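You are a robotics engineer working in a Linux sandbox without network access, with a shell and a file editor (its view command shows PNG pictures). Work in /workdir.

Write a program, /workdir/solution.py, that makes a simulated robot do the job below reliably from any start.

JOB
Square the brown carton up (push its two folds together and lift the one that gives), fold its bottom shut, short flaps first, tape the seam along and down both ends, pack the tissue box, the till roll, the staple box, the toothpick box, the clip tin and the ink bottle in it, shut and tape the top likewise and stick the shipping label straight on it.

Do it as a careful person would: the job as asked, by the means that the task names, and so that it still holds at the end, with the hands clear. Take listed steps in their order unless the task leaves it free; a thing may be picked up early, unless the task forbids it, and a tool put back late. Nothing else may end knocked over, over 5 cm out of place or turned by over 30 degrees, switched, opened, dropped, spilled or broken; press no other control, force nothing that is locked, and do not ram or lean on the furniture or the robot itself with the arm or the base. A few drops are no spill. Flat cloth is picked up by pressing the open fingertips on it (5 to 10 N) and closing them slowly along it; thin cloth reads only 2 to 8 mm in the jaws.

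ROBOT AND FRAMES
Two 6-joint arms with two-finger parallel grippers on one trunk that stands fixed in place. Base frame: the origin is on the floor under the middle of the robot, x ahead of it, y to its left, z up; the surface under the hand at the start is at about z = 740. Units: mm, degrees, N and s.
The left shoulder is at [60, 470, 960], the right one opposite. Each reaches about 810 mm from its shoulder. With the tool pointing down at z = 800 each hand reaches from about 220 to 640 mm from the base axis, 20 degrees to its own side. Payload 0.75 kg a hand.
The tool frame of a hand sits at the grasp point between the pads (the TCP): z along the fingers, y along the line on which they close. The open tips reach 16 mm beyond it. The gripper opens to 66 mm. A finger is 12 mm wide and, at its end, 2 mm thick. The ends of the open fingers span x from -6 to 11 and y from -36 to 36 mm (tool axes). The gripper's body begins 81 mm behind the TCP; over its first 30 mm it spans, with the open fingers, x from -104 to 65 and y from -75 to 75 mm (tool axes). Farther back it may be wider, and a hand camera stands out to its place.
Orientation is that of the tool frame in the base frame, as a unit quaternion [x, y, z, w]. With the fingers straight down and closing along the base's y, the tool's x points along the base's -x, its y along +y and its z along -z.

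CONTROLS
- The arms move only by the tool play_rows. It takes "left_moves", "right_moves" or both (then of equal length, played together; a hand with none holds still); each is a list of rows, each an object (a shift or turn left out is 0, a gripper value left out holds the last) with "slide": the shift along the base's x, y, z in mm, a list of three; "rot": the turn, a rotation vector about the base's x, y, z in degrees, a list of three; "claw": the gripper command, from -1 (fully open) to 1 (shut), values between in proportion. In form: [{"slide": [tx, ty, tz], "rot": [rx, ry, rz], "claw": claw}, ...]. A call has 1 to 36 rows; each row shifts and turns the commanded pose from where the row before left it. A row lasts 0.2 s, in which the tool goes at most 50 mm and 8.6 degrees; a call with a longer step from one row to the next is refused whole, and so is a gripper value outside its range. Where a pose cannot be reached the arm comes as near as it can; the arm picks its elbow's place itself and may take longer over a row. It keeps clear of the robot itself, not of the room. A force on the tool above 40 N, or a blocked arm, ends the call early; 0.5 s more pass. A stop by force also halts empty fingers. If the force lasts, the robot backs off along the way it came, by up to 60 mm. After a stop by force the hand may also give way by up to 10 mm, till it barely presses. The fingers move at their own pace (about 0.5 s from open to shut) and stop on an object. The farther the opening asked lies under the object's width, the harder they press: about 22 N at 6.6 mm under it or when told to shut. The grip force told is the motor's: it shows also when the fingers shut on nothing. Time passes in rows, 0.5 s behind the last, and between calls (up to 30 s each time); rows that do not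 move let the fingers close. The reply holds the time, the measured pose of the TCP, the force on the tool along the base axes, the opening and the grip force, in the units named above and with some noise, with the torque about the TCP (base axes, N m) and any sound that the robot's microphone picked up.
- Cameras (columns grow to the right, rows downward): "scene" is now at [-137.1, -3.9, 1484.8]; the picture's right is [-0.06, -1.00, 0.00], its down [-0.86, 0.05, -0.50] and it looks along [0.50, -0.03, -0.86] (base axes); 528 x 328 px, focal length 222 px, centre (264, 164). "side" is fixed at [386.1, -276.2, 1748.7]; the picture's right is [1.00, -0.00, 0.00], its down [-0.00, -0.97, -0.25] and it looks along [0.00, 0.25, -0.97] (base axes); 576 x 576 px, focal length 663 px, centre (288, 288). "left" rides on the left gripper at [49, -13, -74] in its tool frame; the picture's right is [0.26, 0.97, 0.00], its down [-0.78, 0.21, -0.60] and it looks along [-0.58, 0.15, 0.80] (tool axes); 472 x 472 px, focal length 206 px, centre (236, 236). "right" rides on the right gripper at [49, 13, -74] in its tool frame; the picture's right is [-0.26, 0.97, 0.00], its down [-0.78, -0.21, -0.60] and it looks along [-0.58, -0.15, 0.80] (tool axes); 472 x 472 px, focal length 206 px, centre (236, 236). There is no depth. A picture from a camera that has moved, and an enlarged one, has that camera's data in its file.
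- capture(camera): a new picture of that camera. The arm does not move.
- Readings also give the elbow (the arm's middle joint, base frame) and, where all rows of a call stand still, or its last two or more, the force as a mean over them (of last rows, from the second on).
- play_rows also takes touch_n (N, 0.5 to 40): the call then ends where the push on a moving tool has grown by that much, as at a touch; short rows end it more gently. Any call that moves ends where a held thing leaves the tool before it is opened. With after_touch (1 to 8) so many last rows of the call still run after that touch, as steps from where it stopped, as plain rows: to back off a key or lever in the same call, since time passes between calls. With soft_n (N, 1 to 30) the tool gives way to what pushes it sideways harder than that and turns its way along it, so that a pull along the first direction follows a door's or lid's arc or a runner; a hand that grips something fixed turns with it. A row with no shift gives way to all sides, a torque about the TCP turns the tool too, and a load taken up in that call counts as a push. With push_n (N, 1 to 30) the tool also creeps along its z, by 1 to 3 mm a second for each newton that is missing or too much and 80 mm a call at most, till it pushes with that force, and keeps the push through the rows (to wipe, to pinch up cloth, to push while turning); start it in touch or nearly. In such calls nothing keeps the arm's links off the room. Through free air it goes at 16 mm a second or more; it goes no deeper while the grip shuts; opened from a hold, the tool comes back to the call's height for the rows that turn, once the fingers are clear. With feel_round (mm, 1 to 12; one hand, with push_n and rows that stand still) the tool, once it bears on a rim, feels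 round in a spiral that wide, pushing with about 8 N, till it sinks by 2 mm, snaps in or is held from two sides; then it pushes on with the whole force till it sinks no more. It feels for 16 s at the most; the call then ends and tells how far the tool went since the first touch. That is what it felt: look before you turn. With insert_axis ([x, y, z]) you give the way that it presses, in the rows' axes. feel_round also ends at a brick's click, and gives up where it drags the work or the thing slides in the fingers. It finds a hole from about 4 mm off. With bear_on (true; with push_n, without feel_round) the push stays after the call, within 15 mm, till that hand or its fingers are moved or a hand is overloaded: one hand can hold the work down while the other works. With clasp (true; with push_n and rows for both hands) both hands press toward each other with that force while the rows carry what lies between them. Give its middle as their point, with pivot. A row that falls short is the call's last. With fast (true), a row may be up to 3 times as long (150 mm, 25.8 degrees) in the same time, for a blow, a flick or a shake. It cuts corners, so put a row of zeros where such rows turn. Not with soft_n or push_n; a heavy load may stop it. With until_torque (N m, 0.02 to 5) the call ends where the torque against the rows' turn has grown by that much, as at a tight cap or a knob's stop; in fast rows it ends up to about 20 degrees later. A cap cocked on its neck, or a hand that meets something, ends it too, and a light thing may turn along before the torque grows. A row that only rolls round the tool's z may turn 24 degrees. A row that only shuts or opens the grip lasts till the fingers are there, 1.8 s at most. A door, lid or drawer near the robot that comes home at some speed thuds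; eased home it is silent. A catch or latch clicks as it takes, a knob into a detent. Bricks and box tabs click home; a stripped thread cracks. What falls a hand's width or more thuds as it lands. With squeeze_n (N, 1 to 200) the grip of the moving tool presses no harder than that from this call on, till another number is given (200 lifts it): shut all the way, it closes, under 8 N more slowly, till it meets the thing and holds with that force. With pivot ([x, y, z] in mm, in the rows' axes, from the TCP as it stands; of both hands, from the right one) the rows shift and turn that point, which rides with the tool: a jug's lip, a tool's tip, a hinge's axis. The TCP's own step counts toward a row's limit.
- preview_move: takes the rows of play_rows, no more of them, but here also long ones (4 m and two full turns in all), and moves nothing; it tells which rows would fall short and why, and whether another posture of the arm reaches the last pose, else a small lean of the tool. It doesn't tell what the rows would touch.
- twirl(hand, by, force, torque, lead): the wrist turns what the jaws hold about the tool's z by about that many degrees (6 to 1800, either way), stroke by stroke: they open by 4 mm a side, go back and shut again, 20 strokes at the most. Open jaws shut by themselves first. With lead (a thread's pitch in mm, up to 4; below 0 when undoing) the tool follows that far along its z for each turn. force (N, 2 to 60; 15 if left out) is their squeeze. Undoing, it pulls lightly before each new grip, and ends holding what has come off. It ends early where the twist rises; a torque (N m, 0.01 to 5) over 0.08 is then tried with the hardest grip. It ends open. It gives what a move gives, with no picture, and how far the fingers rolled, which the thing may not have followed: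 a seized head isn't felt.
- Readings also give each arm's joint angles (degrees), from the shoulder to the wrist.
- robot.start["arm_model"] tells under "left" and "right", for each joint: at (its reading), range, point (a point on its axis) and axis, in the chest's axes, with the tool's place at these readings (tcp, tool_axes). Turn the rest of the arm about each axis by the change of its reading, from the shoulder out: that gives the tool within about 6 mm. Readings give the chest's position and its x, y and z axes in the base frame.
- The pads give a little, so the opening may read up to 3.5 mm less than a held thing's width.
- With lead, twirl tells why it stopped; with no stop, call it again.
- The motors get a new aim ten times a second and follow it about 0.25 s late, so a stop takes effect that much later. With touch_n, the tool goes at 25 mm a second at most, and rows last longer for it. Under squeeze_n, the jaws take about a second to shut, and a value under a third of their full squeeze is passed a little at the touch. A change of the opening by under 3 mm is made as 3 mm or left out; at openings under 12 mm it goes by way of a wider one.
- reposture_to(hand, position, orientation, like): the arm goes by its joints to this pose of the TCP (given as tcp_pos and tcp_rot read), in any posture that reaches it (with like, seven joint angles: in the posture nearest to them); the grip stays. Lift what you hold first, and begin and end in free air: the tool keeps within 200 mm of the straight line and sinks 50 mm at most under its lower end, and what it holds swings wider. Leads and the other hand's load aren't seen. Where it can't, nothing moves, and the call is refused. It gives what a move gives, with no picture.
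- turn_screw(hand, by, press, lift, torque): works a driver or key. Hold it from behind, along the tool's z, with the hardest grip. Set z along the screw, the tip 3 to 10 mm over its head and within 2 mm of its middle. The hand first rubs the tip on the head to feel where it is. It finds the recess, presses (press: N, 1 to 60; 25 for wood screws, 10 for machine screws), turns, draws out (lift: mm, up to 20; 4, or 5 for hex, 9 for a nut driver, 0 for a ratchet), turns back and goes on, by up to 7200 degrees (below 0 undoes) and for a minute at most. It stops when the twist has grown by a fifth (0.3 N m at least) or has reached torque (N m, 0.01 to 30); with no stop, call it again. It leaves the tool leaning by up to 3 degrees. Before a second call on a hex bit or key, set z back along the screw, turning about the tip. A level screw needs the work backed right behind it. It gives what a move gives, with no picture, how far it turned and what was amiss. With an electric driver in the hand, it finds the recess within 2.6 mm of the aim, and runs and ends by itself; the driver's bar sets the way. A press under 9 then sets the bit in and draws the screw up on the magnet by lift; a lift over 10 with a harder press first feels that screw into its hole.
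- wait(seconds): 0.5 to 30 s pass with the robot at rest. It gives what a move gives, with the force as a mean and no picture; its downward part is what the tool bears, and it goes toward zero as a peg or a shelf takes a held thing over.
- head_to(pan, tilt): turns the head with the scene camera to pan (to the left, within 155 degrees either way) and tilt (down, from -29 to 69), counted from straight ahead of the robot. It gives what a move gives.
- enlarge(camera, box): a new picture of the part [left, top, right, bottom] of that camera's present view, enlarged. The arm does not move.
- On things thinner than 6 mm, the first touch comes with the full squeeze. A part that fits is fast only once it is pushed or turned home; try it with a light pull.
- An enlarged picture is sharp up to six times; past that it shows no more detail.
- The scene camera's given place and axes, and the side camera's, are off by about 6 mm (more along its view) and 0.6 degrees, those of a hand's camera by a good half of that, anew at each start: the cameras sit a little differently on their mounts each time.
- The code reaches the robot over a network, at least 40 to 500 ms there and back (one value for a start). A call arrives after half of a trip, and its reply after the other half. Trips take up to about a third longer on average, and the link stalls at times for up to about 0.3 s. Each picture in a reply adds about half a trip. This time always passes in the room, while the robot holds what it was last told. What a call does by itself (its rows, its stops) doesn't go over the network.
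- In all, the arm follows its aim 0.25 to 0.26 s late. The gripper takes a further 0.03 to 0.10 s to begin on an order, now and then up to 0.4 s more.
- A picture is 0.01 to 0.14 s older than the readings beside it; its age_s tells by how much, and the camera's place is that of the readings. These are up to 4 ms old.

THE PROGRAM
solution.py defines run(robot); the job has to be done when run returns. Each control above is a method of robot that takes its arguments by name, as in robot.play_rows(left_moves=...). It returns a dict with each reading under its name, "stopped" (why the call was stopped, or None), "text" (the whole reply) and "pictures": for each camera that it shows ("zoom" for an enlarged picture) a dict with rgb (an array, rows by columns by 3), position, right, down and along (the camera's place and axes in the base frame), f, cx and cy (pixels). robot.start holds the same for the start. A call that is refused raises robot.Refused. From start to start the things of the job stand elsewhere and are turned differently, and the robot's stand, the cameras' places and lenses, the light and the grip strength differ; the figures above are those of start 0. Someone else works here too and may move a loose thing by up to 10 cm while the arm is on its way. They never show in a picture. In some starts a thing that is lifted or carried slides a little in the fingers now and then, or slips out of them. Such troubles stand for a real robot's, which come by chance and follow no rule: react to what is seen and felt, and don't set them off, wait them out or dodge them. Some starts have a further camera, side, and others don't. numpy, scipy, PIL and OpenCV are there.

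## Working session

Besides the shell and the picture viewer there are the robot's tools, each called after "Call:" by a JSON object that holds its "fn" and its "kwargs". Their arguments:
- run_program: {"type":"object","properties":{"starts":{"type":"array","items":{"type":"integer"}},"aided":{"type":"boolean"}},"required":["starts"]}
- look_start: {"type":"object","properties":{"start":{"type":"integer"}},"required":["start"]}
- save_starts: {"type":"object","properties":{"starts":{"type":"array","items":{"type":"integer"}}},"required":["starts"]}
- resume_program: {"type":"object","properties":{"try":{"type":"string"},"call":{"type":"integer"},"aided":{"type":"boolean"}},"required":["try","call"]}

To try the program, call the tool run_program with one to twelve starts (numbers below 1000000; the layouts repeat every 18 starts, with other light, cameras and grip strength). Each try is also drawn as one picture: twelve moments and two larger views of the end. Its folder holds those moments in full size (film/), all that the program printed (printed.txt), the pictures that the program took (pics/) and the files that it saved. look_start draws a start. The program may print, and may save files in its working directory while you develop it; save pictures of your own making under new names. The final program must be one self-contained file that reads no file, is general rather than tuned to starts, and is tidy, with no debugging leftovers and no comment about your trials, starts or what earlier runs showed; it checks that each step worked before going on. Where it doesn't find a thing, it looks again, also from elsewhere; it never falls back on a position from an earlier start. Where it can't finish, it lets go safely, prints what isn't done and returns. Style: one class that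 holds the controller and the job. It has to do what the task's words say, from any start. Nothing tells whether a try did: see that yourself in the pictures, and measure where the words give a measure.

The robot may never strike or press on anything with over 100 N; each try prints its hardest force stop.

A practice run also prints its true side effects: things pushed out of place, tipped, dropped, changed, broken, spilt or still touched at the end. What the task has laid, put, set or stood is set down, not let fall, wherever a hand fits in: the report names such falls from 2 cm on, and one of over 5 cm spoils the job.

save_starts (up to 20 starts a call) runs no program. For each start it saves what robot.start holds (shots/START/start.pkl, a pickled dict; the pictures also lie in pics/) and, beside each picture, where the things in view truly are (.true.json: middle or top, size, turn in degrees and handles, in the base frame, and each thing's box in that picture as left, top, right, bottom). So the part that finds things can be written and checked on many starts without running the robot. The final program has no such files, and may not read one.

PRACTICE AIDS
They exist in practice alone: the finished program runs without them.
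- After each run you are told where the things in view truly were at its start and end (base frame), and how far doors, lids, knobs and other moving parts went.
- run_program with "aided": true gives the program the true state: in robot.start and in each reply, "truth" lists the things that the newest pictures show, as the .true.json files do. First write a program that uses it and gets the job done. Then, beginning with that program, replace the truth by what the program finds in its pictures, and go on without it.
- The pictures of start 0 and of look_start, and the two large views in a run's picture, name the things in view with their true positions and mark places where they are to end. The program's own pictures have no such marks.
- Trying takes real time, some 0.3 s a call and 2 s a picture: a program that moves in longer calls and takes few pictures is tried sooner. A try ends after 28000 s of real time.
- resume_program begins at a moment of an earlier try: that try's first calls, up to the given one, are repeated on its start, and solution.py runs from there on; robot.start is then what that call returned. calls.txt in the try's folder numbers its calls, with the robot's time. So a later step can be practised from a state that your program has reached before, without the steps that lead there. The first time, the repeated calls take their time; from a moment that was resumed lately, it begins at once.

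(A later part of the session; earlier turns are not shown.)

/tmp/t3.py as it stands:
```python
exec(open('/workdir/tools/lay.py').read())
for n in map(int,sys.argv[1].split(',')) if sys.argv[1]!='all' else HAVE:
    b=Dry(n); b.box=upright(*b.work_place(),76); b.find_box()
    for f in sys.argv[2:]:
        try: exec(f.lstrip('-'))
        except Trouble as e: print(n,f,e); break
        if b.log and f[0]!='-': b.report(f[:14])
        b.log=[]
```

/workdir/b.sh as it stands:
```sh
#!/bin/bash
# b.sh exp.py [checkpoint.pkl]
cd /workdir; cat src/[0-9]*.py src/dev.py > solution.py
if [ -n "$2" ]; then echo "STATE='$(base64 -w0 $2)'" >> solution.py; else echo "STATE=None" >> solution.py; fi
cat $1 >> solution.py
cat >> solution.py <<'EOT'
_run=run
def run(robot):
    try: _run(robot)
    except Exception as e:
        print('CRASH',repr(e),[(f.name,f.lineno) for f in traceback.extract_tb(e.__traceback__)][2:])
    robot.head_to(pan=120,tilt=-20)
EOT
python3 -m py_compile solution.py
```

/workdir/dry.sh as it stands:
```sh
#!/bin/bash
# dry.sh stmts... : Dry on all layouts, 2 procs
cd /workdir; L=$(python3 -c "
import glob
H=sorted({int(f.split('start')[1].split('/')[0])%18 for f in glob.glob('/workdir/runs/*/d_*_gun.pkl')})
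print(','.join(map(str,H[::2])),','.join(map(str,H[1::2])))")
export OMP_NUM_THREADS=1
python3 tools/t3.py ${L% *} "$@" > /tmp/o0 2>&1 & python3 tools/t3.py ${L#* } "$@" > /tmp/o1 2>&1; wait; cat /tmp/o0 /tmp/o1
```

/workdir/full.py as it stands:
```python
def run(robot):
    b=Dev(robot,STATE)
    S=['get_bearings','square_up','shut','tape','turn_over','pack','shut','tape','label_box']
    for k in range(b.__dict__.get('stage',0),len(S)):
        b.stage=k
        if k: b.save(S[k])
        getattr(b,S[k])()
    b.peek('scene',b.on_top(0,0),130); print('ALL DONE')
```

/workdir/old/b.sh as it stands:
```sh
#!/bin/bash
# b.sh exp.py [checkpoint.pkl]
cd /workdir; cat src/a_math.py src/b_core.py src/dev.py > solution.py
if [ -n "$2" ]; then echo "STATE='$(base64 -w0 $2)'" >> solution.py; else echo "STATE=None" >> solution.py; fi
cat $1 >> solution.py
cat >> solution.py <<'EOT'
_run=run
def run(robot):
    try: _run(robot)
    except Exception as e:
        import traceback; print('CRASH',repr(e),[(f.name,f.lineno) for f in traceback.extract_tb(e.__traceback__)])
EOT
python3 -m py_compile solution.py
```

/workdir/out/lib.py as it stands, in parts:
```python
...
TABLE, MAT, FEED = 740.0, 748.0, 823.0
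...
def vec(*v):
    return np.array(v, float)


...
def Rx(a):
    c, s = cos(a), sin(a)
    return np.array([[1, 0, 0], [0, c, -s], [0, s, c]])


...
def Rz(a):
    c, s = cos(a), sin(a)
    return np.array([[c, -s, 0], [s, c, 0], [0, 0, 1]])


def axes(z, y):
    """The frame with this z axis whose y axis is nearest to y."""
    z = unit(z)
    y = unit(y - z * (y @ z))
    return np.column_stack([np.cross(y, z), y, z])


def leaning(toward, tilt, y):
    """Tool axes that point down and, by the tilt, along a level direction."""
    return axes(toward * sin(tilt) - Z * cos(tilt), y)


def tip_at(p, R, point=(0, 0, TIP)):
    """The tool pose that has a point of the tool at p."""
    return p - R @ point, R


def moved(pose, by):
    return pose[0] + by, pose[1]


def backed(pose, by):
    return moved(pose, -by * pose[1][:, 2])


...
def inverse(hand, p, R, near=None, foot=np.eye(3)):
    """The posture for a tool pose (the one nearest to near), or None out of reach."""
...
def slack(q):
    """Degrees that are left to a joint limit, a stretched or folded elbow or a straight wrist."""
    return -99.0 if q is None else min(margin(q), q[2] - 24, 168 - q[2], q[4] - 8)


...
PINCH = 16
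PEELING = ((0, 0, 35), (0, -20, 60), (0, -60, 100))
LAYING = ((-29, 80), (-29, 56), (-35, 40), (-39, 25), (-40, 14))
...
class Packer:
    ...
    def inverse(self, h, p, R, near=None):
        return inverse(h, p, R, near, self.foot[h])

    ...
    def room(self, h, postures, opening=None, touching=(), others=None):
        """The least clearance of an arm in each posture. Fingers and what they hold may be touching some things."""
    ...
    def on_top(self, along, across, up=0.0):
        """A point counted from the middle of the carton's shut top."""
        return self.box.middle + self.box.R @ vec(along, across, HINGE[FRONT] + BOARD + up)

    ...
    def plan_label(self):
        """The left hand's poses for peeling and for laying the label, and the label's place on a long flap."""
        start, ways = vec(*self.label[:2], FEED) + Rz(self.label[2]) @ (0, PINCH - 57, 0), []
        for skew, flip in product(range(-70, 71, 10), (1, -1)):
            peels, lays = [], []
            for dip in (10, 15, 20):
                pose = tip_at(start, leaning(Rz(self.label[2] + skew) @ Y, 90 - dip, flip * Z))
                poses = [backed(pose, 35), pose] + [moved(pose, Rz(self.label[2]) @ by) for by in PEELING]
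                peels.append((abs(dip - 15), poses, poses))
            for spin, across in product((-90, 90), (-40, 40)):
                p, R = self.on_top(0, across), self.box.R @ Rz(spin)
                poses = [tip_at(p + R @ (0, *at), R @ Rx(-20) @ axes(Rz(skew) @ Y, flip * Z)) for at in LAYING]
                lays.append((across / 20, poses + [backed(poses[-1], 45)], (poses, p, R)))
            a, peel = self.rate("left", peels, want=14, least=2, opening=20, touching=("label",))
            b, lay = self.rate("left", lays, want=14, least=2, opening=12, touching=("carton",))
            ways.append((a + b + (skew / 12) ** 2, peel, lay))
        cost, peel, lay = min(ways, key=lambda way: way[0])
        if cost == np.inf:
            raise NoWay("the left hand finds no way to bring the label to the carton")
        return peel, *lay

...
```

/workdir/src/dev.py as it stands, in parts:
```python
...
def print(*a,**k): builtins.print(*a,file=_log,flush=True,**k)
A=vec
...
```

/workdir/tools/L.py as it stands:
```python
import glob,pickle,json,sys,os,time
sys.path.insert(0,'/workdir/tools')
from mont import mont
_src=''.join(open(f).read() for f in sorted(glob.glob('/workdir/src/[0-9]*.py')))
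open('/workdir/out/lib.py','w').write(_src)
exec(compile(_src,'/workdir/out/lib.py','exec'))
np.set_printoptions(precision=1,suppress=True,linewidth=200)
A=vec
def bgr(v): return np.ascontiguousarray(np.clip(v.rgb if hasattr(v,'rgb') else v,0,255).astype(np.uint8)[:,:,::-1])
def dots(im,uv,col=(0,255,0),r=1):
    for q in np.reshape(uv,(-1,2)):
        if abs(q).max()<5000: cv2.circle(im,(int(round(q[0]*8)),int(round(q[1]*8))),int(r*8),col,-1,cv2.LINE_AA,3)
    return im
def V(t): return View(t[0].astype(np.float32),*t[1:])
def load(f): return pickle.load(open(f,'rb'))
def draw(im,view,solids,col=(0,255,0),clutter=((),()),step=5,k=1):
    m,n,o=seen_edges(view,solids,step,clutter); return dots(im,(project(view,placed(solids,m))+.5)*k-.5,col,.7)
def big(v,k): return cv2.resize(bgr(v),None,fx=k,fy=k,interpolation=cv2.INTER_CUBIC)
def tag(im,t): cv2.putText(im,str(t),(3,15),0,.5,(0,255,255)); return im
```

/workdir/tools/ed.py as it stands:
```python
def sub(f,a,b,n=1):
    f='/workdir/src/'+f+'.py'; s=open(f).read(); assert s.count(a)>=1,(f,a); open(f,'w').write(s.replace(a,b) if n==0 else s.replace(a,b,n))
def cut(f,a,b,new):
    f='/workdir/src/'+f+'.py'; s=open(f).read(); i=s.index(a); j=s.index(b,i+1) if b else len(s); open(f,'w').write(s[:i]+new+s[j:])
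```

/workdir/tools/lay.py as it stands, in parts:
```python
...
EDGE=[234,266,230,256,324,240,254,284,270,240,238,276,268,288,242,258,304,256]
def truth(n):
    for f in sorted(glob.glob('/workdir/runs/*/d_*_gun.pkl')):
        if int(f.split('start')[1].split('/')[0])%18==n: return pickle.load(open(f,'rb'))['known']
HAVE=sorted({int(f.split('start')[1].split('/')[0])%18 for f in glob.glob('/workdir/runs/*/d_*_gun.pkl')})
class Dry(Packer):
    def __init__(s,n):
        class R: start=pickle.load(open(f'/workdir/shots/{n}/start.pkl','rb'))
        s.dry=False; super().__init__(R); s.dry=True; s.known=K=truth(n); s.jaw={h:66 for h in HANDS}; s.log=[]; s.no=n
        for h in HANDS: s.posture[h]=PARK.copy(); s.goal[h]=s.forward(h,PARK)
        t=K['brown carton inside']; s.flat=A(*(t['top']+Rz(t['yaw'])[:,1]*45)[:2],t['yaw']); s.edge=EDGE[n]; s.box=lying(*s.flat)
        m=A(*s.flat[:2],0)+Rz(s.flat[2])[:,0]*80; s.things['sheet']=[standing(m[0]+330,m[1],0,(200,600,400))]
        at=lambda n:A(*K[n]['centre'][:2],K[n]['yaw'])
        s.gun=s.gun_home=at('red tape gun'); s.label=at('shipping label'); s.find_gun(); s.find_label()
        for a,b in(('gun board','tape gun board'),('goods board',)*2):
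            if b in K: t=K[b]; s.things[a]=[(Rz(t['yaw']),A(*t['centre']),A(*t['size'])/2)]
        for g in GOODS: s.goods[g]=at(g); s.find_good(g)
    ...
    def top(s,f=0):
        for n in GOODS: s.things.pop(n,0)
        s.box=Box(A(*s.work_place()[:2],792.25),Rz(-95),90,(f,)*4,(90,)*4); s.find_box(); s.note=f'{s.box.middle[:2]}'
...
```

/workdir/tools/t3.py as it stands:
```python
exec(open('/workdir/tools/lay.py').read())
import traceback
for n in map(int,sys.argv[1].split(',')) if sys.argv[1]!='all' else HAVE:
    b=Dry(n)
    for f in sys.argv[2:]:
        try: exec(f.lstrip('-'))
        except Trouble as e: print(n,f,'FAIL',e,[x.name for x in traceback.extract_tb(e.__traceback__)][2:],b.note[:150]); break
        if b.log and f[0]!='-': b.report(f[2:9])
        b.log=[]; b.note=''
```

```bash
cd /workdir && python3 - <<'EOF'
s=open('tools/lay.py').read()
i=s.index('def truth'); j=s.index('class Dry')
s=s[:i]+'''def truth(n):
    K={}
    for f in sorted(glob.glob(f'/workdir/shots/{n}/pics/*.true.json')):
        d=json.load(open(f)); K|={t['name']:t for t in (d if isinstance(d,list) else d.get('things',d.get('truth')))}
    for f in sorted(glob.glob('/workdir/runs/*/d_*_gun.pkl')):
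        if int(f.split('start')[1].split('/')[0])%18==n: return K|pickle.load(open(f,'rb'))['known']
    return K
HAVE=list(range(18))
'''+s[j:]
s=s.replace("t=K['brown carton inside']; s.flat=A(*(t['top']+Rz(t['yaw'])[:,1]*45)[:2],t['yaw']);","t=K.get('brown carton inside'); s.flat=A(*(t['top']+Rz(t['yaw'])[:,1]*45)[:2],t['yaw']) if t else A(*K['brown carton']['centre'][:2],K['brown carton']['yaw']);")
open('tools/lay.py','w').write(s)
open('dry.sh','w').write('''#!/bin/bash
cd /workdir; export OMP_NUM_THREADS=1
python3 tools/t3.py 0,2,4,6,8,10,12,14,16 "$@" > /tmp/o0 2>&1 & python3 tools/t3.py 1,3,5,7,9,11,13,15,17 "$@" > /tmp/o1 2>&1; wait; cat /tmp/o0 /tmp/o1 | sort -s -n -k1,1
''')
EOF
cat > /tmp/a.py <<'EOF'
exec(open('/workdir/tools/lay.py').read())
for n in (4,0,9,5):
    b=Dry(n); b.top(90); s=b
    start=vec(*s.label[:2], FEED) + Rz(s.label[2]) @ (0, PINCH - 57, 0)
    print(n,s.label,s.box.middle)
    def ev(poses,t):
        qs=[None]
        for p in poses: qs.append(s.inverse('left',*p,qs[-1]))
        sl=[slack(q) for q in qs[1:]]
        return f'{min(sl):4.0f}@{np.argmin(sl)} '+(f'r{s.room("left",qs[1:],20,(t,)).min():3.0f}' if min(sl)>-50 else '    ')
    for skew in (range(-60,11,10) if n in(4,0) else range(20,81,10)):
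        o=f'{skew:4d}'
        for flip in(1,-1):
            for dip in (15,25):
                pose = tip_at(start, leaning(Rz(s.label[2] + skew) @ Y, 90 - dip, flip * Z))
                o+=' P'+ev([backed(pose, 35), pose] + [moved(pose, Rz(s.label[2]) @ by) for by in PEELING],'label')
            for al,across in((0,-40),(-25,-40)):
                p, R = s.on_top(al, across), s.box.R @ Rz(-90)
                poses = [tip_at(p + R @ (0, *at), R @ Rx(-20) @ axes(Rz(skew) @ Y, flip * Z)) for at in LAYING]
                o+=' L'+ev(poses+[backed(poses[-1],45)],'carton')
            o+=' |'
        print(o)
EOF
python3 /tmp/a.py
```

```text
4 [462. 315.   6.] [ 440.  -170.   792.2]
 -60 P  27@1 r 21 P  33@1 r 21 L -99@0      L -99@0      | P  27@1 r 21 P  28@4 r 21 L -99@0      L -99@0      |
 -50 P  23@1 r 21 P  29@1 r 21 L -99@0      L -99@0      | P  23@1 r 21 P  27@4 r 21 L -99@0      L -99@0      |
 -40 P  19@0 r 24 P  25@1 r 23 L -99@0      L -99@0      | P  19@0 r 24 P  25@1 r 23 L -99@0      L -99@0      |
 -30 P  13@0 r 28 P  20@0 r 28 L -99@0      L -99@0      | P  13@0 r 28 P  20@0 r 28 L -99@0      L -99@0      |
 -20 P   5@4 r 28 P  10@4 r 34 L -99@0      L -14@5 r 12 | P   5@4 r 28 P  10@4 r 34 L -99@0      L   3@4 r 12 |
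 -10 P -99@4      P  -4@4 r 40 L  -3@0 r  0 L   2@0 r 17 | P -99@4      P  -4@4 r 40 L   9@4 r  0 L  13@4 r 17 |
   0 P -99@0      P -99@4      L   7@0 r  3 L  11@0 r 21 | P -99@0      P -99@4      L  16@4 r  3 L  19@4 r 21 |
  10 P -99@0      P -99@0      L  19@0 r  0 L  23@4 r 17 | P -99@0      P -99@0      L  20@4 r  0 L  23@4 r 17 |
0 [474. 312. -12.] [ 385.  -170.   792.2]
 -60 P  32@1 r 21 P  38@1 r 21 L -99@0      L -99@0      | P  32@1 r 21 P  33@4 r 21 L -99@0      L -99@0      |
 -50 P  30@1 r 21 P  35@1 r 21 L -99@0      L -99@0      | P  30@1 r 21 P  31@4 r 21 L -99@0      L -99@0      |
 -40 P  26@1 r 24 P  32@1 r 23 L -99@0      L -99@0      | P  26@1 r 24 P  30@4 r 23 L -99@0      L -99@0      |
 -30 P  23@1 r 28 P  28@1 r 28 L  -8@5 r -6 L -13@5 r  5 | P  23@1 r 28 P  28@1 r 28 L  -4@0 r -6 L   4@4 r  5 |
 -20 P  18@0 r 28 P  24@1 r 34 L  -2@0 r -3 L   3@0 r 12 | P  18@0 r 28 P  24@1 r 34 L  10@4 r -3 L  14@4 r 12 |
 -10 P  12@0 r 28 P  18@0 r 40 L   6@0 r  0 L  11@0 r 17 | P  12@0 r 28 P  18@0 r 40 L  17@4 r  0 L  20@4 r 17 |
   0 P   3@4 r 28 P   8@4 r 44 L  16@0 r  3 L  21@0 r 21 | P   3@4 r 28 P   8@4 r 44 L  22@4 r  3 L  25@4 r 21 |
  10 P  -9@4 r 28 P  -3@4 r 40 L  20@0 r  0 L  22@0 r 17 | P  -9@4 r 28 P  -3@4 r 40 L  20@0 r  0 L  22@0 r 17 |
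9 [432. 219.  98.] [ 385.  -170.   792.2]
  20 P -99@0      P -99@0      L  12@0 r -3 L  15@0 r 12 | P -99@0      P -99@0      L  12@0 r -3 L  15@0 r 12 |
  30 P -99@0      P -99@4      L  -3@5 r -4 L  -6@4 r  6 | P -99@0      P -99@4      L  -3@5 r -4 L  -6@4 r  6 |
  40 P -99@4      P -99@4      L  18@0 r -1 L  19@5 r  2 | P -99@4      P -99@4      L  18@0 r -1 L  19@5 r  2 |
  50 P   8@4 r 21 P  12@4 r 21 L  23@4 r -4 L  26@4 r  5 | P   8@4 r 21 P  12@4 r 21 L  23@4 r -4 L  26@4 r  5 |
  60 P  16@0 r 21 P  19@4 r 21 L  19@4 r -5 L  22@4 r -5 | P  16@0 r 21 P  21@1 r 21 L  15@0 r -3 L  21@0 r  4 |
  70 P  21@1 r 11 P  21@4 r 11 L  13@4 r-15 L  17@4 r-15 | P  21@1 r 11 P  26@1 r 11 L   8@0 r  2 L  13@0 r  3 |
  80 P  25@1 r  2 P  23@4 r  3 L   6@4 r-22 L  10@4 r-21 | P  25@1 r  2 P  30@1 r  3 L   1@0 r  2 L   7@0 r  4 |
5 [365. 117.  92.] [ 385.  -170.   792.2]
  20 P -99@0      P -99@0      L  12@0 r -3 L  15@0 r 12 | P -99@0      P -99@0      L  12@0 r -3 L  15@0 r 12 |
  30 P -99@4      P -99@4      L  -3@5 r -4 L  -6@4 r  6 | P -99@4      P -99@4      L  -3@5 r -4 L  -6@4 r  6 |
  40 P   2@4 r 24 P   7@4 r 23 L  18@0 r -1 L  19@5 r  2 | P   2@4 r 24 P   7@4 r 23 L  18@0 r -1 L  19@5 r  2 |
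  50 P  13@0 r 21 P  17@4 r 21 L  23@4 r -4 L  26@4 r  5 | P  13@0 r 21 P  18@4 r 21 L  23@4 r -4 L  26@4 r  5 |
  60 P  19@1 r 21 P  20@4 r 21 L  19@4 r -5 L  22@4 r -5 | P  19@1 r 21 P  24@1 r 21 L  15@0 r -3 L  21@0 r  4 |
  70 P  23@1 r 11 P  21@4 r 11 L  13@4 r-15 L  17@4 r-15 | P  23@1 r 11 P  28@1 r 11 L   8@0 r  2 L  13@0 r  3 |
  80 P  27@1 r  2 P  23@4 r  3 L   6@4 r-22 L  10@4 r-21 | P  27@1 r  2 P  32@1 r  3 L   1@0 r  2 L   7@0 r  4 |
```

```bash
cd /workdir && python3 - <<'EOF'
exec(open('tools/ed.py').read())
sub('9_label','for dip in (10, 15, 20):','for dip in (15, 20, 25):')
sub('9_label','''            for spin, across in product((-90, 90), (-40, 40)):
                p, R = self.on_top(0, across), self.box.R @ Rz(spin)
''','''            for spin, along, across in product((-90, 90), (0, -12, -24, -36), (-40, 40)):
                p, R = self.on_top(along, across), self.box.R @ Rz(spin)
''')
sub('9_label','lays.append((across / 20, ','lays.append((across / 20 - along / 6, ')
sub('9_label','range(-70, 71, 10)','range(-70, 71, 5)')
sub('2_shapes','(0, -20, 60), (0, -60, 100))','(0, -20, 60), (0, -35, 100))')
EOF
time ./dry.sh -'b.top(90)' 'b.label_box()'; time ./dry.sh -'b.square_up()' -'b.shut()' -'b.tape()' -'b.turn_over()' -'b.pack()' -'b.shut()' -'b.tape()' -'b.label_box()'
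```

```text
0 label_b | l sl 12 cl 28 goods b | r sl 36 cl 119 trunk arms 43  skew -15 dir -95 v -40
Traceback (most recent call last):
  File "/workdir/tools/t3.py", line 4, in <module>
    b=Dry(n)
  File "<string>", line 19, in __init__
  File "<string>", line 18, in <lambda>
KeyError: 'red tape gun'
Traceback (most recent call last):
  File "/workdir/tools/t3.py", line 4, in <module>
    b=Dry(n)
  File "<string>", line 19, in __init__
  File "<string>", line 18, in <lambda>
KeyError: 'red tape gun'
1 label_b | l sl 22 cl 28 goods b | r sl 36 cl 118 trunk arms 46  skew 0 dir -95 v -40
2 label_b | l sl 21 cl 28 goods b | r sl 36 cl 118 trunk arms 46  skew 0 dir -95 v -40
3 label_b | l sl 26 cl 27 label | r sl 36 cl 118 trunk arms 46  skew 0 dir -95 v -40
4 label_b | l sl 3 cl 34 label | r sl 37 cl 152 trunk arms 43  skew -15 dir -95 v -40
5 label_b | l sl 6 cl 18 label | r sl 36 cl 120 trunk arms 38  skew 60 dir -95 v -40
6 label_b | l sl 21 cl 28 goods b | r sl 36 cl 118 trunk arms 46  skew 0 dir -95 v -40
7 label_b | l sl 11 cl 28 goods b | r sl 37 cl 132 trunk arms 43  skew -15 dir -95 v -40
8 label_b | l sl 16 cl 26 label | r sl 36 cl 118 trunk arms 46  skew 0 dir -95 v -40
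9 label_b | l sl 18 cl 13 trunk | r sl 36 cl 120 trunk arms 35  skew 65 dir -95 v -40
10 label_b | l sl 24 cl 25 label | r sl 36 cl 118 trunk arms 46  skew 0 dir -95 v -40
11 label_b | l sl 10 cl 20 label | r sl 37 cl 124 trunk arms 52  skew 40 dir -95 v -40
13 label_b | l sl 9 cl 28 goods b | r sl 37 cl 133 trunk arms 53  skew 25 dir -95 v -40
Traceback (most recent call last):
  File "/workdir/tools/t3.py", line 4, in <module>
    b=Dry(n)
  File "<string>", line 19, in __init__
  File "<string>", line 18, in <lambda>
KeyError: 'red tape gun'
Traceback (most recent call last):
  File "/workdir/tools/t3.py", line 4, in <module>
    b=Dry(n)
  File "<string>", line 19, in __init__
  File "<string>", line 18, in <lambda>
KeyError: 'red tape gun'
3 -b.tape() FAIL the left arm finds no clear way ['tape', 'get_ready', 'hold_seam', 'go', 'route'] 
4 -b.tape() FAIL the left hand finds no way to the seam ['tape', 'get_ready', 'hold_seam', 'choose'] 
5 -b.pack() FAIL no hand reaches the clip tin ['pack', 'pack_next']  l:sta r:sta l:too r:too l:tis r:tis
13 -b.pack() FAIL the goods do not stay in the fingers ['pack']  l:cli SW:sta l:sta r:sta l:too r:too l:ink l:til SW:tis l:ink l:ink l:ink l:ink l:ink l:ink l:ink l:ink l:ink l:ink l:ink l:ink l:ink l:ink l:ink l:i
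real	0m11.492s
user	0m21.214s
sys	0m0.291s

real	5m2.899s
user	8m34.039s
sys	0m11.744s
```

```bash
cd /workdir && ./b.sh full.py
```

```text
(no output)
```

Call:
{"fn": "run_program", "kwargs": {"starts": [12,14,15,17,19,28], "aided": true}}

```text
start 12: the program ran to its end; ended at 537 s after 279 calls; force stops 1, the hardest at 40 N; side effects: tc gun is still touched; picture: runs/102_start12/film.png
truly, at the start (base frame, mm): tissue box middle [419.0, 192.0, 768.0], turned 7.0 degrees; brown carton inside top [461.0, -133.0, 823.0], turned -83.0 degrees; till roll middle [436.0, 37.0, 776.0], turned -83.0 degrees; staple box middle [322.0, 180.0, 761.0], turned 7.0 degrees; toothpick box middle [340.0, 25.0, 763.0], turned 7.0 degrees; clip tin middle [331.0, 103.0, 762.0], turned -83.0 degrees; ink bottle middle [427.0, 114.0, 779.0], turned -83.0 degrees; shipping label middle [542.0, 127.0, 823.0], turned -83.0 degrees; brown carton back bottom flap middle [433.0, -298.0, 751.0], turned to 0.0 degrees (shut 90.0, open 0.0); brown carton back wall middle [524.0, -287.0, 751.0], turned to 178.0 degrees (shut 90.0, open 0.0); brown carton front bottom flap middle [415.0, -139.0, 742.0], turned to 0.0 degrees (shut 90.0, open 0.0); brown carton left bottom flap middle [416.0, -113.0, 748.0], turned to 0.0 degrees (shut 90.0, open 0.0); brown carton left wall middle [503.0, -103.0, 748.0], turned to 2.0 degrees (shut 90.0, open 0.0); brown carton back top flap middle [615.0, -276.0, 751.0], turned to 0.0 degrees (shut 90.0, open 0.0); goods board middle [462.0, 118.0, 744.0], turned -83.0 degrees; brown carton front top flap middle [596.0, -118.0, 742.0], turned to 0.0 degrees (shut 90.0, open 0.0)
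truly, at the end (base frame, mm): brown carton middle [282.0, -154.0, 871.0], turned -98.0 degrees; tissue box middle [419.0, 192.0, 768.0], turned 7.0 degrees; brown carton inside top [363.0, -166.0, 916.0], turned -98.0 degrees; till roll middle [436.0, 37.0, 776.0], turned -83.0 degrees; staple box middle [322.0, 180.0, 761.0], turned 7.0 degrees; toothpick box middle [340.0, 25.0, 763.0], turned 7.0 degrees; clip tin middle [331.0, 103.0, 762.0], turned -83.0 degrees; ink bottle middle [427.0, 114.0, 779.0], turned -83.0 degrees; shipping label middle [542.0, 127.0, 823.0], turned -83.0 degrees; brown carton left bottom flap middle [374.0, -99.0, 918.0], turned to 90.0 degrees (shut 90.0, open 0.0); brown carton left wall middle [379.0, -59.0, 871.0], turned to 90.8 degrees (shut 90.0, open 0.0); brown carton back bottom flap middle [405.0, -170.0, 922.0], turned to 90.3 degrees (shut 90.0, open 0.0); brown carton front bottom flap middle [323.0, -160.0, 922.0], turned to 90.3 degrees (shut 90.0, open 0.0); red tape gun middle [371.0, -550.0, 896.0], turned 9.0 degrees; brown carton back wall middle [445.0, -175.0, 871.0], turned to 89.2 degrees (shut 90.0, open 0.0); brown carton right bottom flap middle [353.0, -230.0, 918.0], turned to 90.0 degrees (shut 90.0, open 0.0)
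truly, parts that move: brown carton back bottom flap turns from 90 (shut) to 0 (open) degrees: 0 at the start, -7.1 to 90.3 on the way, 90.3 at the end; brown carton back wall turns from 90 (shut) to 0 (open) degrees: 178 at the start, 45 to 178 on the way, 89.2 at the end; brown carton front bottom flap turns from 90 (shut) to 0 (open) degrees: 0 at the start, -1.5 to 90.3 on the way, 90.3 at the end; brown carton left bottom flap turns from 90 (shut) to 0 (open) degrees: 0 at the start, 0 to 98 on the way, 90 at the end; brown carton left wall turns from 90 (shut) to 0 (open) degrees: 2 at the start, 2 to 135 on the way, 90.8 at the end; brown carton back top flap turns from 90 (shut) to 0 (open) degrees: 0 at the start, 0 to 0 on the way, 0 at the end; brown carton front top flap turns from 90 (shut) to 0 (open) degrees: 0 at the start, 0 to 0.2 on the way, 0.2 at the end; brown carton right bottom flap turns from 90 (shut) to 0 (open) degrees: -0 at the start, -0.5 to 103.6 on the way, 90 at the end

start 14: the program ran to its end; ended at 371 s after 205 calls; force stops 1, the hardest at 40 N; side effects: tc carton back bottom is still touched; tc carton front bottom is still touched; tc gun is still touched; picture: runs/102_start14/film.png
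truly, at the start (base frame, mm): brown carton middle [451.0, -82.0, 742.0], turned -97.0 degrees; tissue box middle [400.0, 284.0, 768.0], turned 33.0 degrees; brown carton inside top [406.0, -76.0, 823.0], turned -97.0 degrees; till roll middle [484.0, 153.0, 776.0], turned -57.0 degrees; staple box middle [319.0, 232.0, 761.0], turned 33.0 degrees; toothpick box middle [402.0, 101.0, 763.0], turned 33.0 degrees; clip tin middle [361.0, 166.0, 762.0], turned -57.0 degrees; ink bottle middle [442.0, 218.0, 779.0], turned -57.0 degrees; shipping label middle [539.0, 280.0, 823.0], turned -57.0 degrees; brown carton left bottom flap middle [367.0, -46.0, 748.0], turned to 0.0 degrees (shut 90.0, open 0.0); brown carton front bottom flap middle [360.0, -70.0, 742.0], turned to 0.0 degrees (shut 90.0, open 0.0); brown carton back bottom flap middle [339.0, -229.0, 751.0], turned to 0.0 degrees (shut 90.0, open 0.0); goods board middle [472.0, 237.0, 744.0], turned -57.0 degrees; brown carton left wall middle [454.0, -57.0, 748.0], turned to 2.0 degrees (shut 90.0, open 0.0); brown carton back wall middle [430.0, -241.0, 751.0], turned to 178.0 degrees (shut 90.0, open 0.0); label feeder middle [561.0, 294.0, 785.0], turned -57.0 degrees
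truly, at the end (base frame, mm): tissue box middle [400.0, 284.0, 768.0], turned 33.0 degrees; brown carton inside top [380.0, -159.0, 916.0], turned -95.0 degrees; till roll middle [484.0, 153.0, 776.0], turned -57.0 degrees; staple box middle [319.0, 232.0, 761.0], turned 33.0 degrees; toothpick box middle [402.0, 101.0, 763.0], turned 33.0 degrees; clip tin middle [361.0, 166.0, 762.0], turned -57.0 degrees; ink bottle middle [442.0, 218.0, 779.0], turned -57.0 degrees; shipping label middle [539.0, 280.0, 823.0], turned -57.0 degrees; brown carton front bottom flap middle [340.0, -156.0, 922.0], turned to 90.3 degrees (shut 90.0, open 0.0); brown carton back bottom flap middle [422.0, -160.0, 922.0], turned to 90.3 degrees (shut 90.0, open 0.0); brown carton right bottom flap middle [374.0, -224.0, 918.0], turned to 90.0 degrees (shut 90.0, open 0.0); brown carton left bottom flap middle [387.0, -92.0, 918.0], turned to 90.0 degrees (shut 90.0, open 0.0); brown carton back wall middle [462.0, -163.0, 871.0], turned to 89.0 degrees (shut 90.0, open 0.0); brown carton right wall middle [371.0, -264.0, 871.0], turned to 91.0 degrees (shut 90.0, open 0.0); brown carton left wall middle [390.0, -51.0, 871.0], turned to 91.0 degrees (shut 90.0, open 0.0); red tape gun middle [413.0, -443.0, 965.0], turned 10.0 degrees
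truly, parts that move: brown carton left bottom flap turns from 90 (shut) to 0 (open) degrees: 0 at the start, 0 to 99.6 on the way, 90 at the end; brown carton front bottom flap turns from 90 (shut) to 0 (open) degrees: 0 at the start, -1.5 to 90.3 on the way, 90.3 at the end; brown carton back bottom flap turns from 90 (shut) to 0 (open) degrees: 0 at the start, -9 to 90.3 on the way, 90.3 at the end; brown carton left wall turns from 90 (shut) to 0 (open) degrees: 2 at the start, 2 to 135 on the way, 91 at the end; brown carton back wall turns from 90 (shut) to 0 (open) degrees: 178 at the start, 45 to 178 on the way, 89 at the end; brown carton right bottom flap turns from 90 (shut) to 0 (open) degrees: -0 at the start, -0 to 107.3 on the way, 90 at the end; brown carton left top flap turns from 90 (shut) to 0 (open) degrees: 0 at the start, 0 to 0 on the way, 0 at the end; brown carton front top flap turns from 90 (shut) to 0 (open) degrees: 0 at the start, 0 to 0.3 on the way, 0.3 at the end

start 15: the program ran to its end; ended at 463 s after 287 calls; force stops 0; side effects: tc gun is still touched; picture: runs/102_start15/film.png
truly, at the start (base frame, mm): brown carton middle [454.0, -94.0, 742.0], turned -97.0 degrees; tissue box middle [477.0, 318.0, 768.0], turned -26.0 degrees; brown carton inside top [410.0, -88.0, 823.0], turned -97.0 degrees; till roll middle [408.0, 178.0, 776.0], turned -116.0 degrees; staple box middle [390.0, 361.0, 761.0], turned -26.0 degrees; toothpick box middle [321.0, 222.0, 763.0], turned -26.0 degrees; clip tin middle [355.0, 291.0, 762.0], turned -116.0 degrees; ink bottle middle [442.0, 248.0, 779.0], turned -116.0 degrees; shipping label middle [545.0, 197.0, 823.0], turned -116.0 degrees; brown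 carton left bottom flap middle [370.0, -58.0, 748.0], turned to 0.0 degrees (shut 90.0, open 0.0); brown carton front bottom flap middle [363.0, -82.0, 742.0], turned to 0.0 degrees (shut 90.0, open 0.0); brown carton back bottom flap middle [344.0, -241.0, 751.0], turned to 0.0 degrees (shut 90.0, open 0.0); brown carton left wall middle [457.0, -69.0, 748.0], turned to 2.0 degrees (shut 90.0, open 0.0); brown carton back wall middle [434.0, -252.0, 751.0], turned to 178.0 degrees (shut 90.0, open 0.0); goods board middle [474.0, 233.0, 744.0], turned -116.0 degrees; brown carton left top flap middle [544.0, -79.0, 748.0], turned to 0.0 degrees (shut 90.0, open 0.0)
truly, at the end (base frame, mm): brown carton middle [291.0, -150.0, 871.0], turned -98.0 degrees; tissue box middle [477.0, 318.0, 768.0], turned -26.0 degrees; brown carton inside top [371.0, -162.0, 916.0], turned -98.0 degrees; till roll middle [408.0, 178.0, 776.0], turned -116.0 degrees; staple box middle [390.0, 361.0, 761.0], turned -26.0 degrees; toothpick box middle [321.0, 222.0, 763.0], turned -26.0 degrees; clip tin middle [355.0, 291.0, 762.0], turned -116.0 degrees; ink bottle middle [442.0, 248.0, 779.0], turned -116.0 degrees; shipping label middle [545.0, 197.0, 823.0], turned -116.0 degrees; brown carton left bottom flap middle [380.0, -98.0, 918.0], turned to 90.0 degrees (shut 90.0, open 0.0); brown carton left wall middle [387.0, -58.0, 871.0], turned to 88.9 degrees (shut 90.0, open 0.0); brown carton front bottom flap middle [331.0, -156.0, 922.0], turned to 90.2 degrees (shut 90.0, open 0.0); brown carton back bottom flap middle [412.0, -171.0, 922.0], turned to 90.3 degrees (shut 90.0, open 0.0); red tape gun middle [395.0, -421.0, 944.0], turned -8.0 degrees; brown carton back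 wall middle [452.0, -177.0, 871.0], turned to 91.1 degrees (shut 90.0, open 0.0); brown carton right bottom flap middle [362.0, -229.0, 918.0], turned to 90.0 degrees (shut 90.0, open 0.0)
truly, parts that move: brown carton left bottom flap turns from 90 (shut) to 0 (open) degrees: 0 at the start, 0 to 101.9 on the way, 90 at the end; brown carton front bottom flap turns from 90 (shut) to 0 (open) degrees: 0 at the start, -1.5 to 90.3 on the way, 90.2 at the end; brown carton back bottom flap turns from 90 (shut) to 0 (open) degrees: 0 at the start, -8.9 to 90.3 on the way, 90.3 at the end; brown carton left wall turns from 90 (shut) to 0 (open) degrees: 2 at the start, 2 to 135 on the way, 88.9 at the end; brown carton back wall turns from 90 (shut) to 0 (open) degrees: 178 at the start, 45 to 178 on the way, 91.1 at the end; brown carton left top flap turns from 90 (shut) to 0 (open) degrees: 0 at the start, 0 to 0 on the way, 0 at the end; brown carton right bottom flap turns from 90 (shut) to 0 (open) degrees: -0 at the start, -0 to 103.9 on the way, 90 at the end; brown carton front top flap turns from 90 (shut) to 0 (open) degrees: 0 at the start, 0 to 3.4 on the way, 3.2 at the end

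start 17: the program ran to its end; ended at 479 s after 268 calls; force stops 0; side effects: tc gun is still touched; picture: runs/102_start17/film.png
truly, at the start (base frame, mm): tissue box middle [423.0, 228.0, 768.0], turned 3.0 degrees; brown carton inside top [448.0, -116.0, 823.0], turned -88.0 degrees; till roll middle [431.0, 73.0, 776.0], turned -87.0 degrees; staple box middle [326.0, 224.0, 761.0], turned 3.0 degrees; toothpick box middle [334.0, 68.0, 763.0], turned 3.0 degrees; clip tin middle [330.0, 146.0, 762.0], turned -87.0 degrees; ink bottle middle [427.0, 151.0, 779.0], turned -87.0 degrees; shipping label middle [541.0, 156.0, 823.0], turned -87.0 degrees; brown carton left bottom flap middle [404.0, -92.0, 748.0], turned to 0.0 degrees (shut 90.0, open 0.0); brown carton front bottom flap middle [401.0, -118.0, 742.0], turned to 0.0 degrees (shut 90.0, open 0.0); brown carton back bottom flap middle [406.0, -277.0, 751.0], turned to 0.0 degrees (shut 90.0, open 0.0); brown carton left wall middle [491.0, -89.0, 748.0], turned to 2.0 degrees (shut 90.0, open 0.0); brown carton back wall middle [498.0, -274.0, 751.0], turned to 178.0 degrees (shut 90.0, open 0.0); brown carton left top flap middle [579.0, -86.0, 748.0], turned to 0.0 degrees (shut 90.0, open 0.0); brown carton front top flap middle [583.0, -111.0, 742.0], turned to 0.0 degrees (shut 90.0, open 0.0); brown carton back top flap middle [589.0, -271.0, 751.0], turned to 0.0 degrees (shut 90.0, open 0.0)
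truly, at the end (base frame, mm): brown carton middle [297.0, -152.0, 871.0], turned -97.0 degrees; tissue box middle [423.0, 228.0, 768.0], turned 3.0 degrees; brown carton inside top [378.0, -161.0, 916.0], turned -97.0 degrees; till roll middle [431.0, 73.0, 776.0], turned -87.0 degrees; staple box middle [326.0, 224.0, 761.0], turned 3.0 degrees; toothpick box middle [334.0, 68.0, 763.0], turned 3.0 degrees; clip tin middle [330.0, 146.0, 762.0], turned -87.0 degrees; ink bottle middle [427.0, 151.0, 779.0], turned -87.0 degrees; shipping label middle [541.0, 156.0, 823.0], turned -87.0 degrees; brown carton left bottom flap middle [387.0, -94.0, 918.0], turned to 90.0 degrees (shut 90.0, open 0.0); brown carton left wall middle [391.0, -54.0, 871.0], turned to 90.9 degrees (shut 90.0, open 0.0); brown carton back bottom flap middle [420.0, -163.0, 922.0], turned to 90.2 degrees (shut 90.0, open 0.0); brown carton front bottom flap middle [337.0, -157.0, 922.0], turned to 90.3 degrees (shut 90.0, open 0.0); red tape gun middle [412.0, -469.0, 944.0], turned -4.0 degrees; brown carton back wall middle [460.0, -168.0, 871.0], turned to 89.1 degrees (shut 90.0, open 0.0); brown carton right bottom flap middle [370.0, -226.0, 918.0], turned to 90.0 degrees (shut 90.0, open 0.0)
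truly, parts that move: brown carton left bottom flap turns from 90 (shut) to 0 (open) degrees: 0 at the start, -0.4 to 100.3 on the way, 90 at the end; brown carton front bottom flap turns from 90 (shut) to 0 (open) degrees: 0 at the start, -1.5 to 90.3 on the way, 90.3 at the end; brown carton back bottom flap turns from 90 (shut) to 0 (open) degrees: 0 at the start, -8.4 to 90.3 on the way, 90.2 at the end; brown carton left wall turns from 90 (shut) to 0 (open) degrees: 2 at the start, 2 to 135 on the way, 90.9 at the end; brown carton back wall turns from 90 (shut) to 0 (open) degrees: 178 at the start, 45 to 178 on the way, 89.1 at the end; brown carton left top flap turns from 90 (shut) to 0 (open) degrees: 0 at the start, 0 to 0 on the way, 0 at the end; brown carton front top flap turns from 90 (shut) to 0 (open) degrees: 0 at the start, 0 to 0.6 on the way, 0.6 at the end; brown carton back top flap turns from 90 (shut) to 0 (open) degrees: 0 at the start, 0 to 0.2 on the way, 0.2 at the end

start 19: the program ran to its end; ended at 508 s after 255 calls; force stops 0; side effects: tc carton back bottom is still touched; tc carton front bottom is still touched; tc gun is still touched; picture: runs/102_start19/film.png
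truly, at the start (base frame, mm): tissue box middle [415.0, 258.0, 768.0], turned 2.0 degrees; brown carton inside top [443.0, -63.0, 823.0], turned -111.0 degrees; till roll middle [421.0, 102.0, 776.0], turned -88.0 degrees; staple box middle [319.0, 254.0, 761.0], turned 2.0 degrees; toothpick box middle [325.0, 98.0, 763.0], turned 2.0 degrees; clip tin middle [322.0, 176.0, 762.0], turned -88.0 degrees; ink bottle middle [418.0, 180.0, 779.0], turned -88.0 degrees; shipping label middle [533.0, 184.0, 823.0], turned -88.0 degrees; brown carton front bottom flap middle [400.0, -46.0, 742.0], turned to 0.0 degrees (shut 90.0, open 0.0); brown carton left bottom flap middle [413.0, -24.0, 748.0], turned to 0.0 degrees (shut 90.0, open 0.0); brown carton back bottom flap middle [341.0, -195.0, 751.0], turned to 0.0 degrees (shut 90.0, open 0.0); brown carton left wall middle [494.0, -56.0, 748.0], turned to 2.0 degrees (shut 90.0, open 0.0); brown carton back wall middle [426.0, -228.0, 751.0], turned to 178.0 degrees (shut 90.0, open 0.0); goods board middle [453.0, 181.0, 744.0], turned -88.0 degrees; brown carton left top flap middle [575.0, -88.0, 748.0], turned to 0.0 degrees (shut 90.0, open 0.0); brown carton front top flap middle [570.0, -113.0, 742.0], turned to 0.0 degrees (shut 90.0, open 0.0)
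truly, at the end (base frame, mm): brown carton middle [296.0, -149.0, 871.0], turned -97.0 degrees; tissue box middle [415.0, 258.0, 768.0], turned 2.0 degrees; brown carton inside top [378.0, -159.0, 916.0], turned -97.0 degrees; till roll middle [421.0, 102.0, 776.0], turned -88.0 degrees; staple box middle [319.0, 254.0, 761.0], turned 2.0 degrees; toothpick box middle [325.0, 98.0, 763.0], turned 2.0 degrees; clip tin middle [322.0, 176.0, 762.0], turned -88.0 degrees; ink bottle middle [418.0, 180.0, 779.0], turned -88.0 degrees; shipping label middle [533.0, 184.0, 823.0], turned -88.0 degrees; brown carton left bottom flap middle [387.0, -93.0, 918.0], turned to 90.0 degrees (shut 90.0, open 0.0); brown carton left wall middle [391.0, -52.0, 871.0], turned to 90.8 degrees (shut 90.0, open 0.0); brown carton back bottom flap middle [419.0, -162.0, 922.0], turned to 90.2 degrees (shut 90.0, open 0.0); brown carton front bottom flap middle [337.0, -154.0, 922.0], turned to 90.3 degrees (shut 90.0, open 0.0); brown carton back wall middle [459.0, -167.0, 871.0], turned to 89.2 degrees (shut 90.0, open 0.0); red tape gun middle [355.0, -354.0, 995.0], turned 83.0 degrees; brown carton right bottom flap middle [369.0, -224.0, 918.0], turned to 90.0 degrees (shut 90.0, open 0.0)
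truly, parts that move: brown carton front bottom flap turns from 90 (shut) to 0 (open) degrees: 0 at the start, -1.5 to 90.3 on the way, 90.3 at the end; brown carton left bottom flap turns from 90 (shut) to 0 (open) degrees: 0 at the start, -0.4 to 101.3 on the way, 90 at the end; brown carton back bottom flap turns from 90 (shut) to 0 (open) degrees: 0 at the start, -7.6 to 90.3 on the way, 90.2 at the end; brown carton left wall turns from 90 (shut) to 0 (open) degrees: 2 at the start, 2 to 135 on the way, 90.8 at the end; brown carton back wall turns from 90 (shut) to 0 (open) degrees: 178 at the start, 45 to 178 on the way, 89.2 at the end; brown carton left top flap turns from 90 (shut) to 0 (open) degrees: 0 at the start, -0.9 to 0 on the way, -0.8 at the end; brown carton front top flap turns from 90 (shut) to 0 (open) degrees: 0 at the start, 0 to 2.7 on the way, 2.6 at the end; brown carton back top flap turns from 90 (shut) to 0 (open) degrees: 0 at the start, 0 to 0 on the way, 0 at the end

start 28: the program ran to its end; ended at 322 s after 198 calls; force stops 0; side effects: tc carton front bottom is still touched; picture: runs/102_start28/film.png
truly, at the start (base frame, mm): brown carton middle [480.0, -128.0, 742.0], turned -101.0 degrees; tissue box middle [453.0, 236.0, 768.0], turned 7.0 degrees; brown carton inside top [436.0, -119.0, 823.0], turned -101.0 degrees; till roll middle [473.0, 81.0, 776.0], turned -83.0 degrees; staple box middle [357.0, 224.0, 761.0], turned 7.0 degrees; toothpick box middle [377.0, 69.0, 763.0], turned 7.0 degrees; clip tin middle [367.0, 146.0, 762.0], turned -83.0 degrees; ink bottle middle [463.0, 159.0, 779.0], turned -83.0 degrees; shipping label middle [577.0, 173.0, 823.0], turned -83.0 degrees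; brown carton left bottom flap middle [399.0, -87.0, 748.0], turned to 0.0 degrees (shut 90.0, open 0.0); brown carton front bottom flap middle [390.0, -110.0, 742.0], turned to 0.0 degrees (shut 90.0, open 0.0); brown carton left wall middle [484.0, -103.0, 748.0], turned to 2.0 degrees (shut 90.0, open 0.0); goods board middle [498.0, 163.0, 744.0], turned -83.0 degrees; brown carton back bottom flap middle [359.0, -267.0, 751.0], turned to 0.0 degrees (shut 90.0, open 0.0); label feeder middle [603.0, 176.0, 785.0], turned -83.0 degrees; brown carton back wall middle [449.0, -285.0, 751.0], turned to 178.0 degrees (shut 90.0, open 0.0)
truly, at the end (base frame, mm): brown carton middle [321.0, -52.0, 876.0], turned -126.0 degrees; tissue box middle [453.0, 236.0, 768.0], turned 7.0 degrees; till roll middle [473.0, 82.0, 776.0], turned -83.0 degrees; staple box middle [357.0, 224.0, 761.0], turned 7.0 degrees; toothpick box middle [377.0, 69.0, 763.0], turned 7.0 degrees; clip tin middle [367.0, 147.0, 762.0], turned -83.0 degrees; ink bottle middle [463.0, 159.0, 779.0], turned -83.0 degrees; shipping label middle [577.0, 173.0, 823.0], turned -83.0 degrees; brown carton left bottom flap middle [428.0, -46.0, 924.0], turned to 84.4 degrees (shut 90.0, open 0.0); brown carton right bottom flap middle [350.0, -154.0, 924.0], turned to 85.4 degrees (shut 90.0, open 0.0); brown carton right wall middle [326.0, -186.0, 874.0], turned to 90.2 degrees (shut 90.0, open 0.0); brown carton front bottom flap middle [340.0, -65.0, 961.0], turned to 30.5 degrees (shut 90.0, open 0.0); brown carton left wall middle [451.0, -13.0, 874.0], turned to 90.2 degrees (shut 90.0, open 0.0); brown carton back bottom flap middle [448.0, -142.0, 962.0], turned to 15.1 degrees (shut 90.0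, open 0.0); brown carton back wall middle [455.0, -147.0, 871.0], turned to 89.8 degrees (shut 90.0, open 0.0); brown carton right top flap middle [324.0, -184.0, 786.0], turned to -0.0 degrees (shut 90.0, open 0.0)
truly, parts that move: brown carton left bottom flap turns from 90 (shut) to 0 (open) degrees: 0 at the start, -0.3 to 98.4 on the way, 84.4 at the end; brown carton front bottom flap turns from 90 (shut) to 0 (open) degrees: 0 at the start, -1.5 to 58.2 on the way, 30.5 at the end; brown carton left wall turns from 90 (shut) to 0 (open) degrees: 2 at the start, 2 to 131.9 on the way, 90.2 at the end; brown carton back bottom flap turns from 90 (shut) to 0 (open) degrees: 0 at the start, -9.1 to 34.5 on the way, 15.1 at the end; brown carton back wall turns from 90 (shut) to 0 (open) degrees: 178 at the start, 48.1 to 178 on the way, 89.8 at the end; brown carton back top flap turns from 90 (shut) to 0 (open) degrees: 0 at the start, -0.3 to 0 on the way, -0.1 at the end; brown carton right bottom flap turns from 90 (shut) to 0 (open) degrees: -0 at the start, -0 to 105.2 on the way, 85.4 at the end; brown carton left top flap turns from 90 (shut) to 0 (open) degrees: 0 at the start, 0 to 0 on the way, 0 at the end
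```

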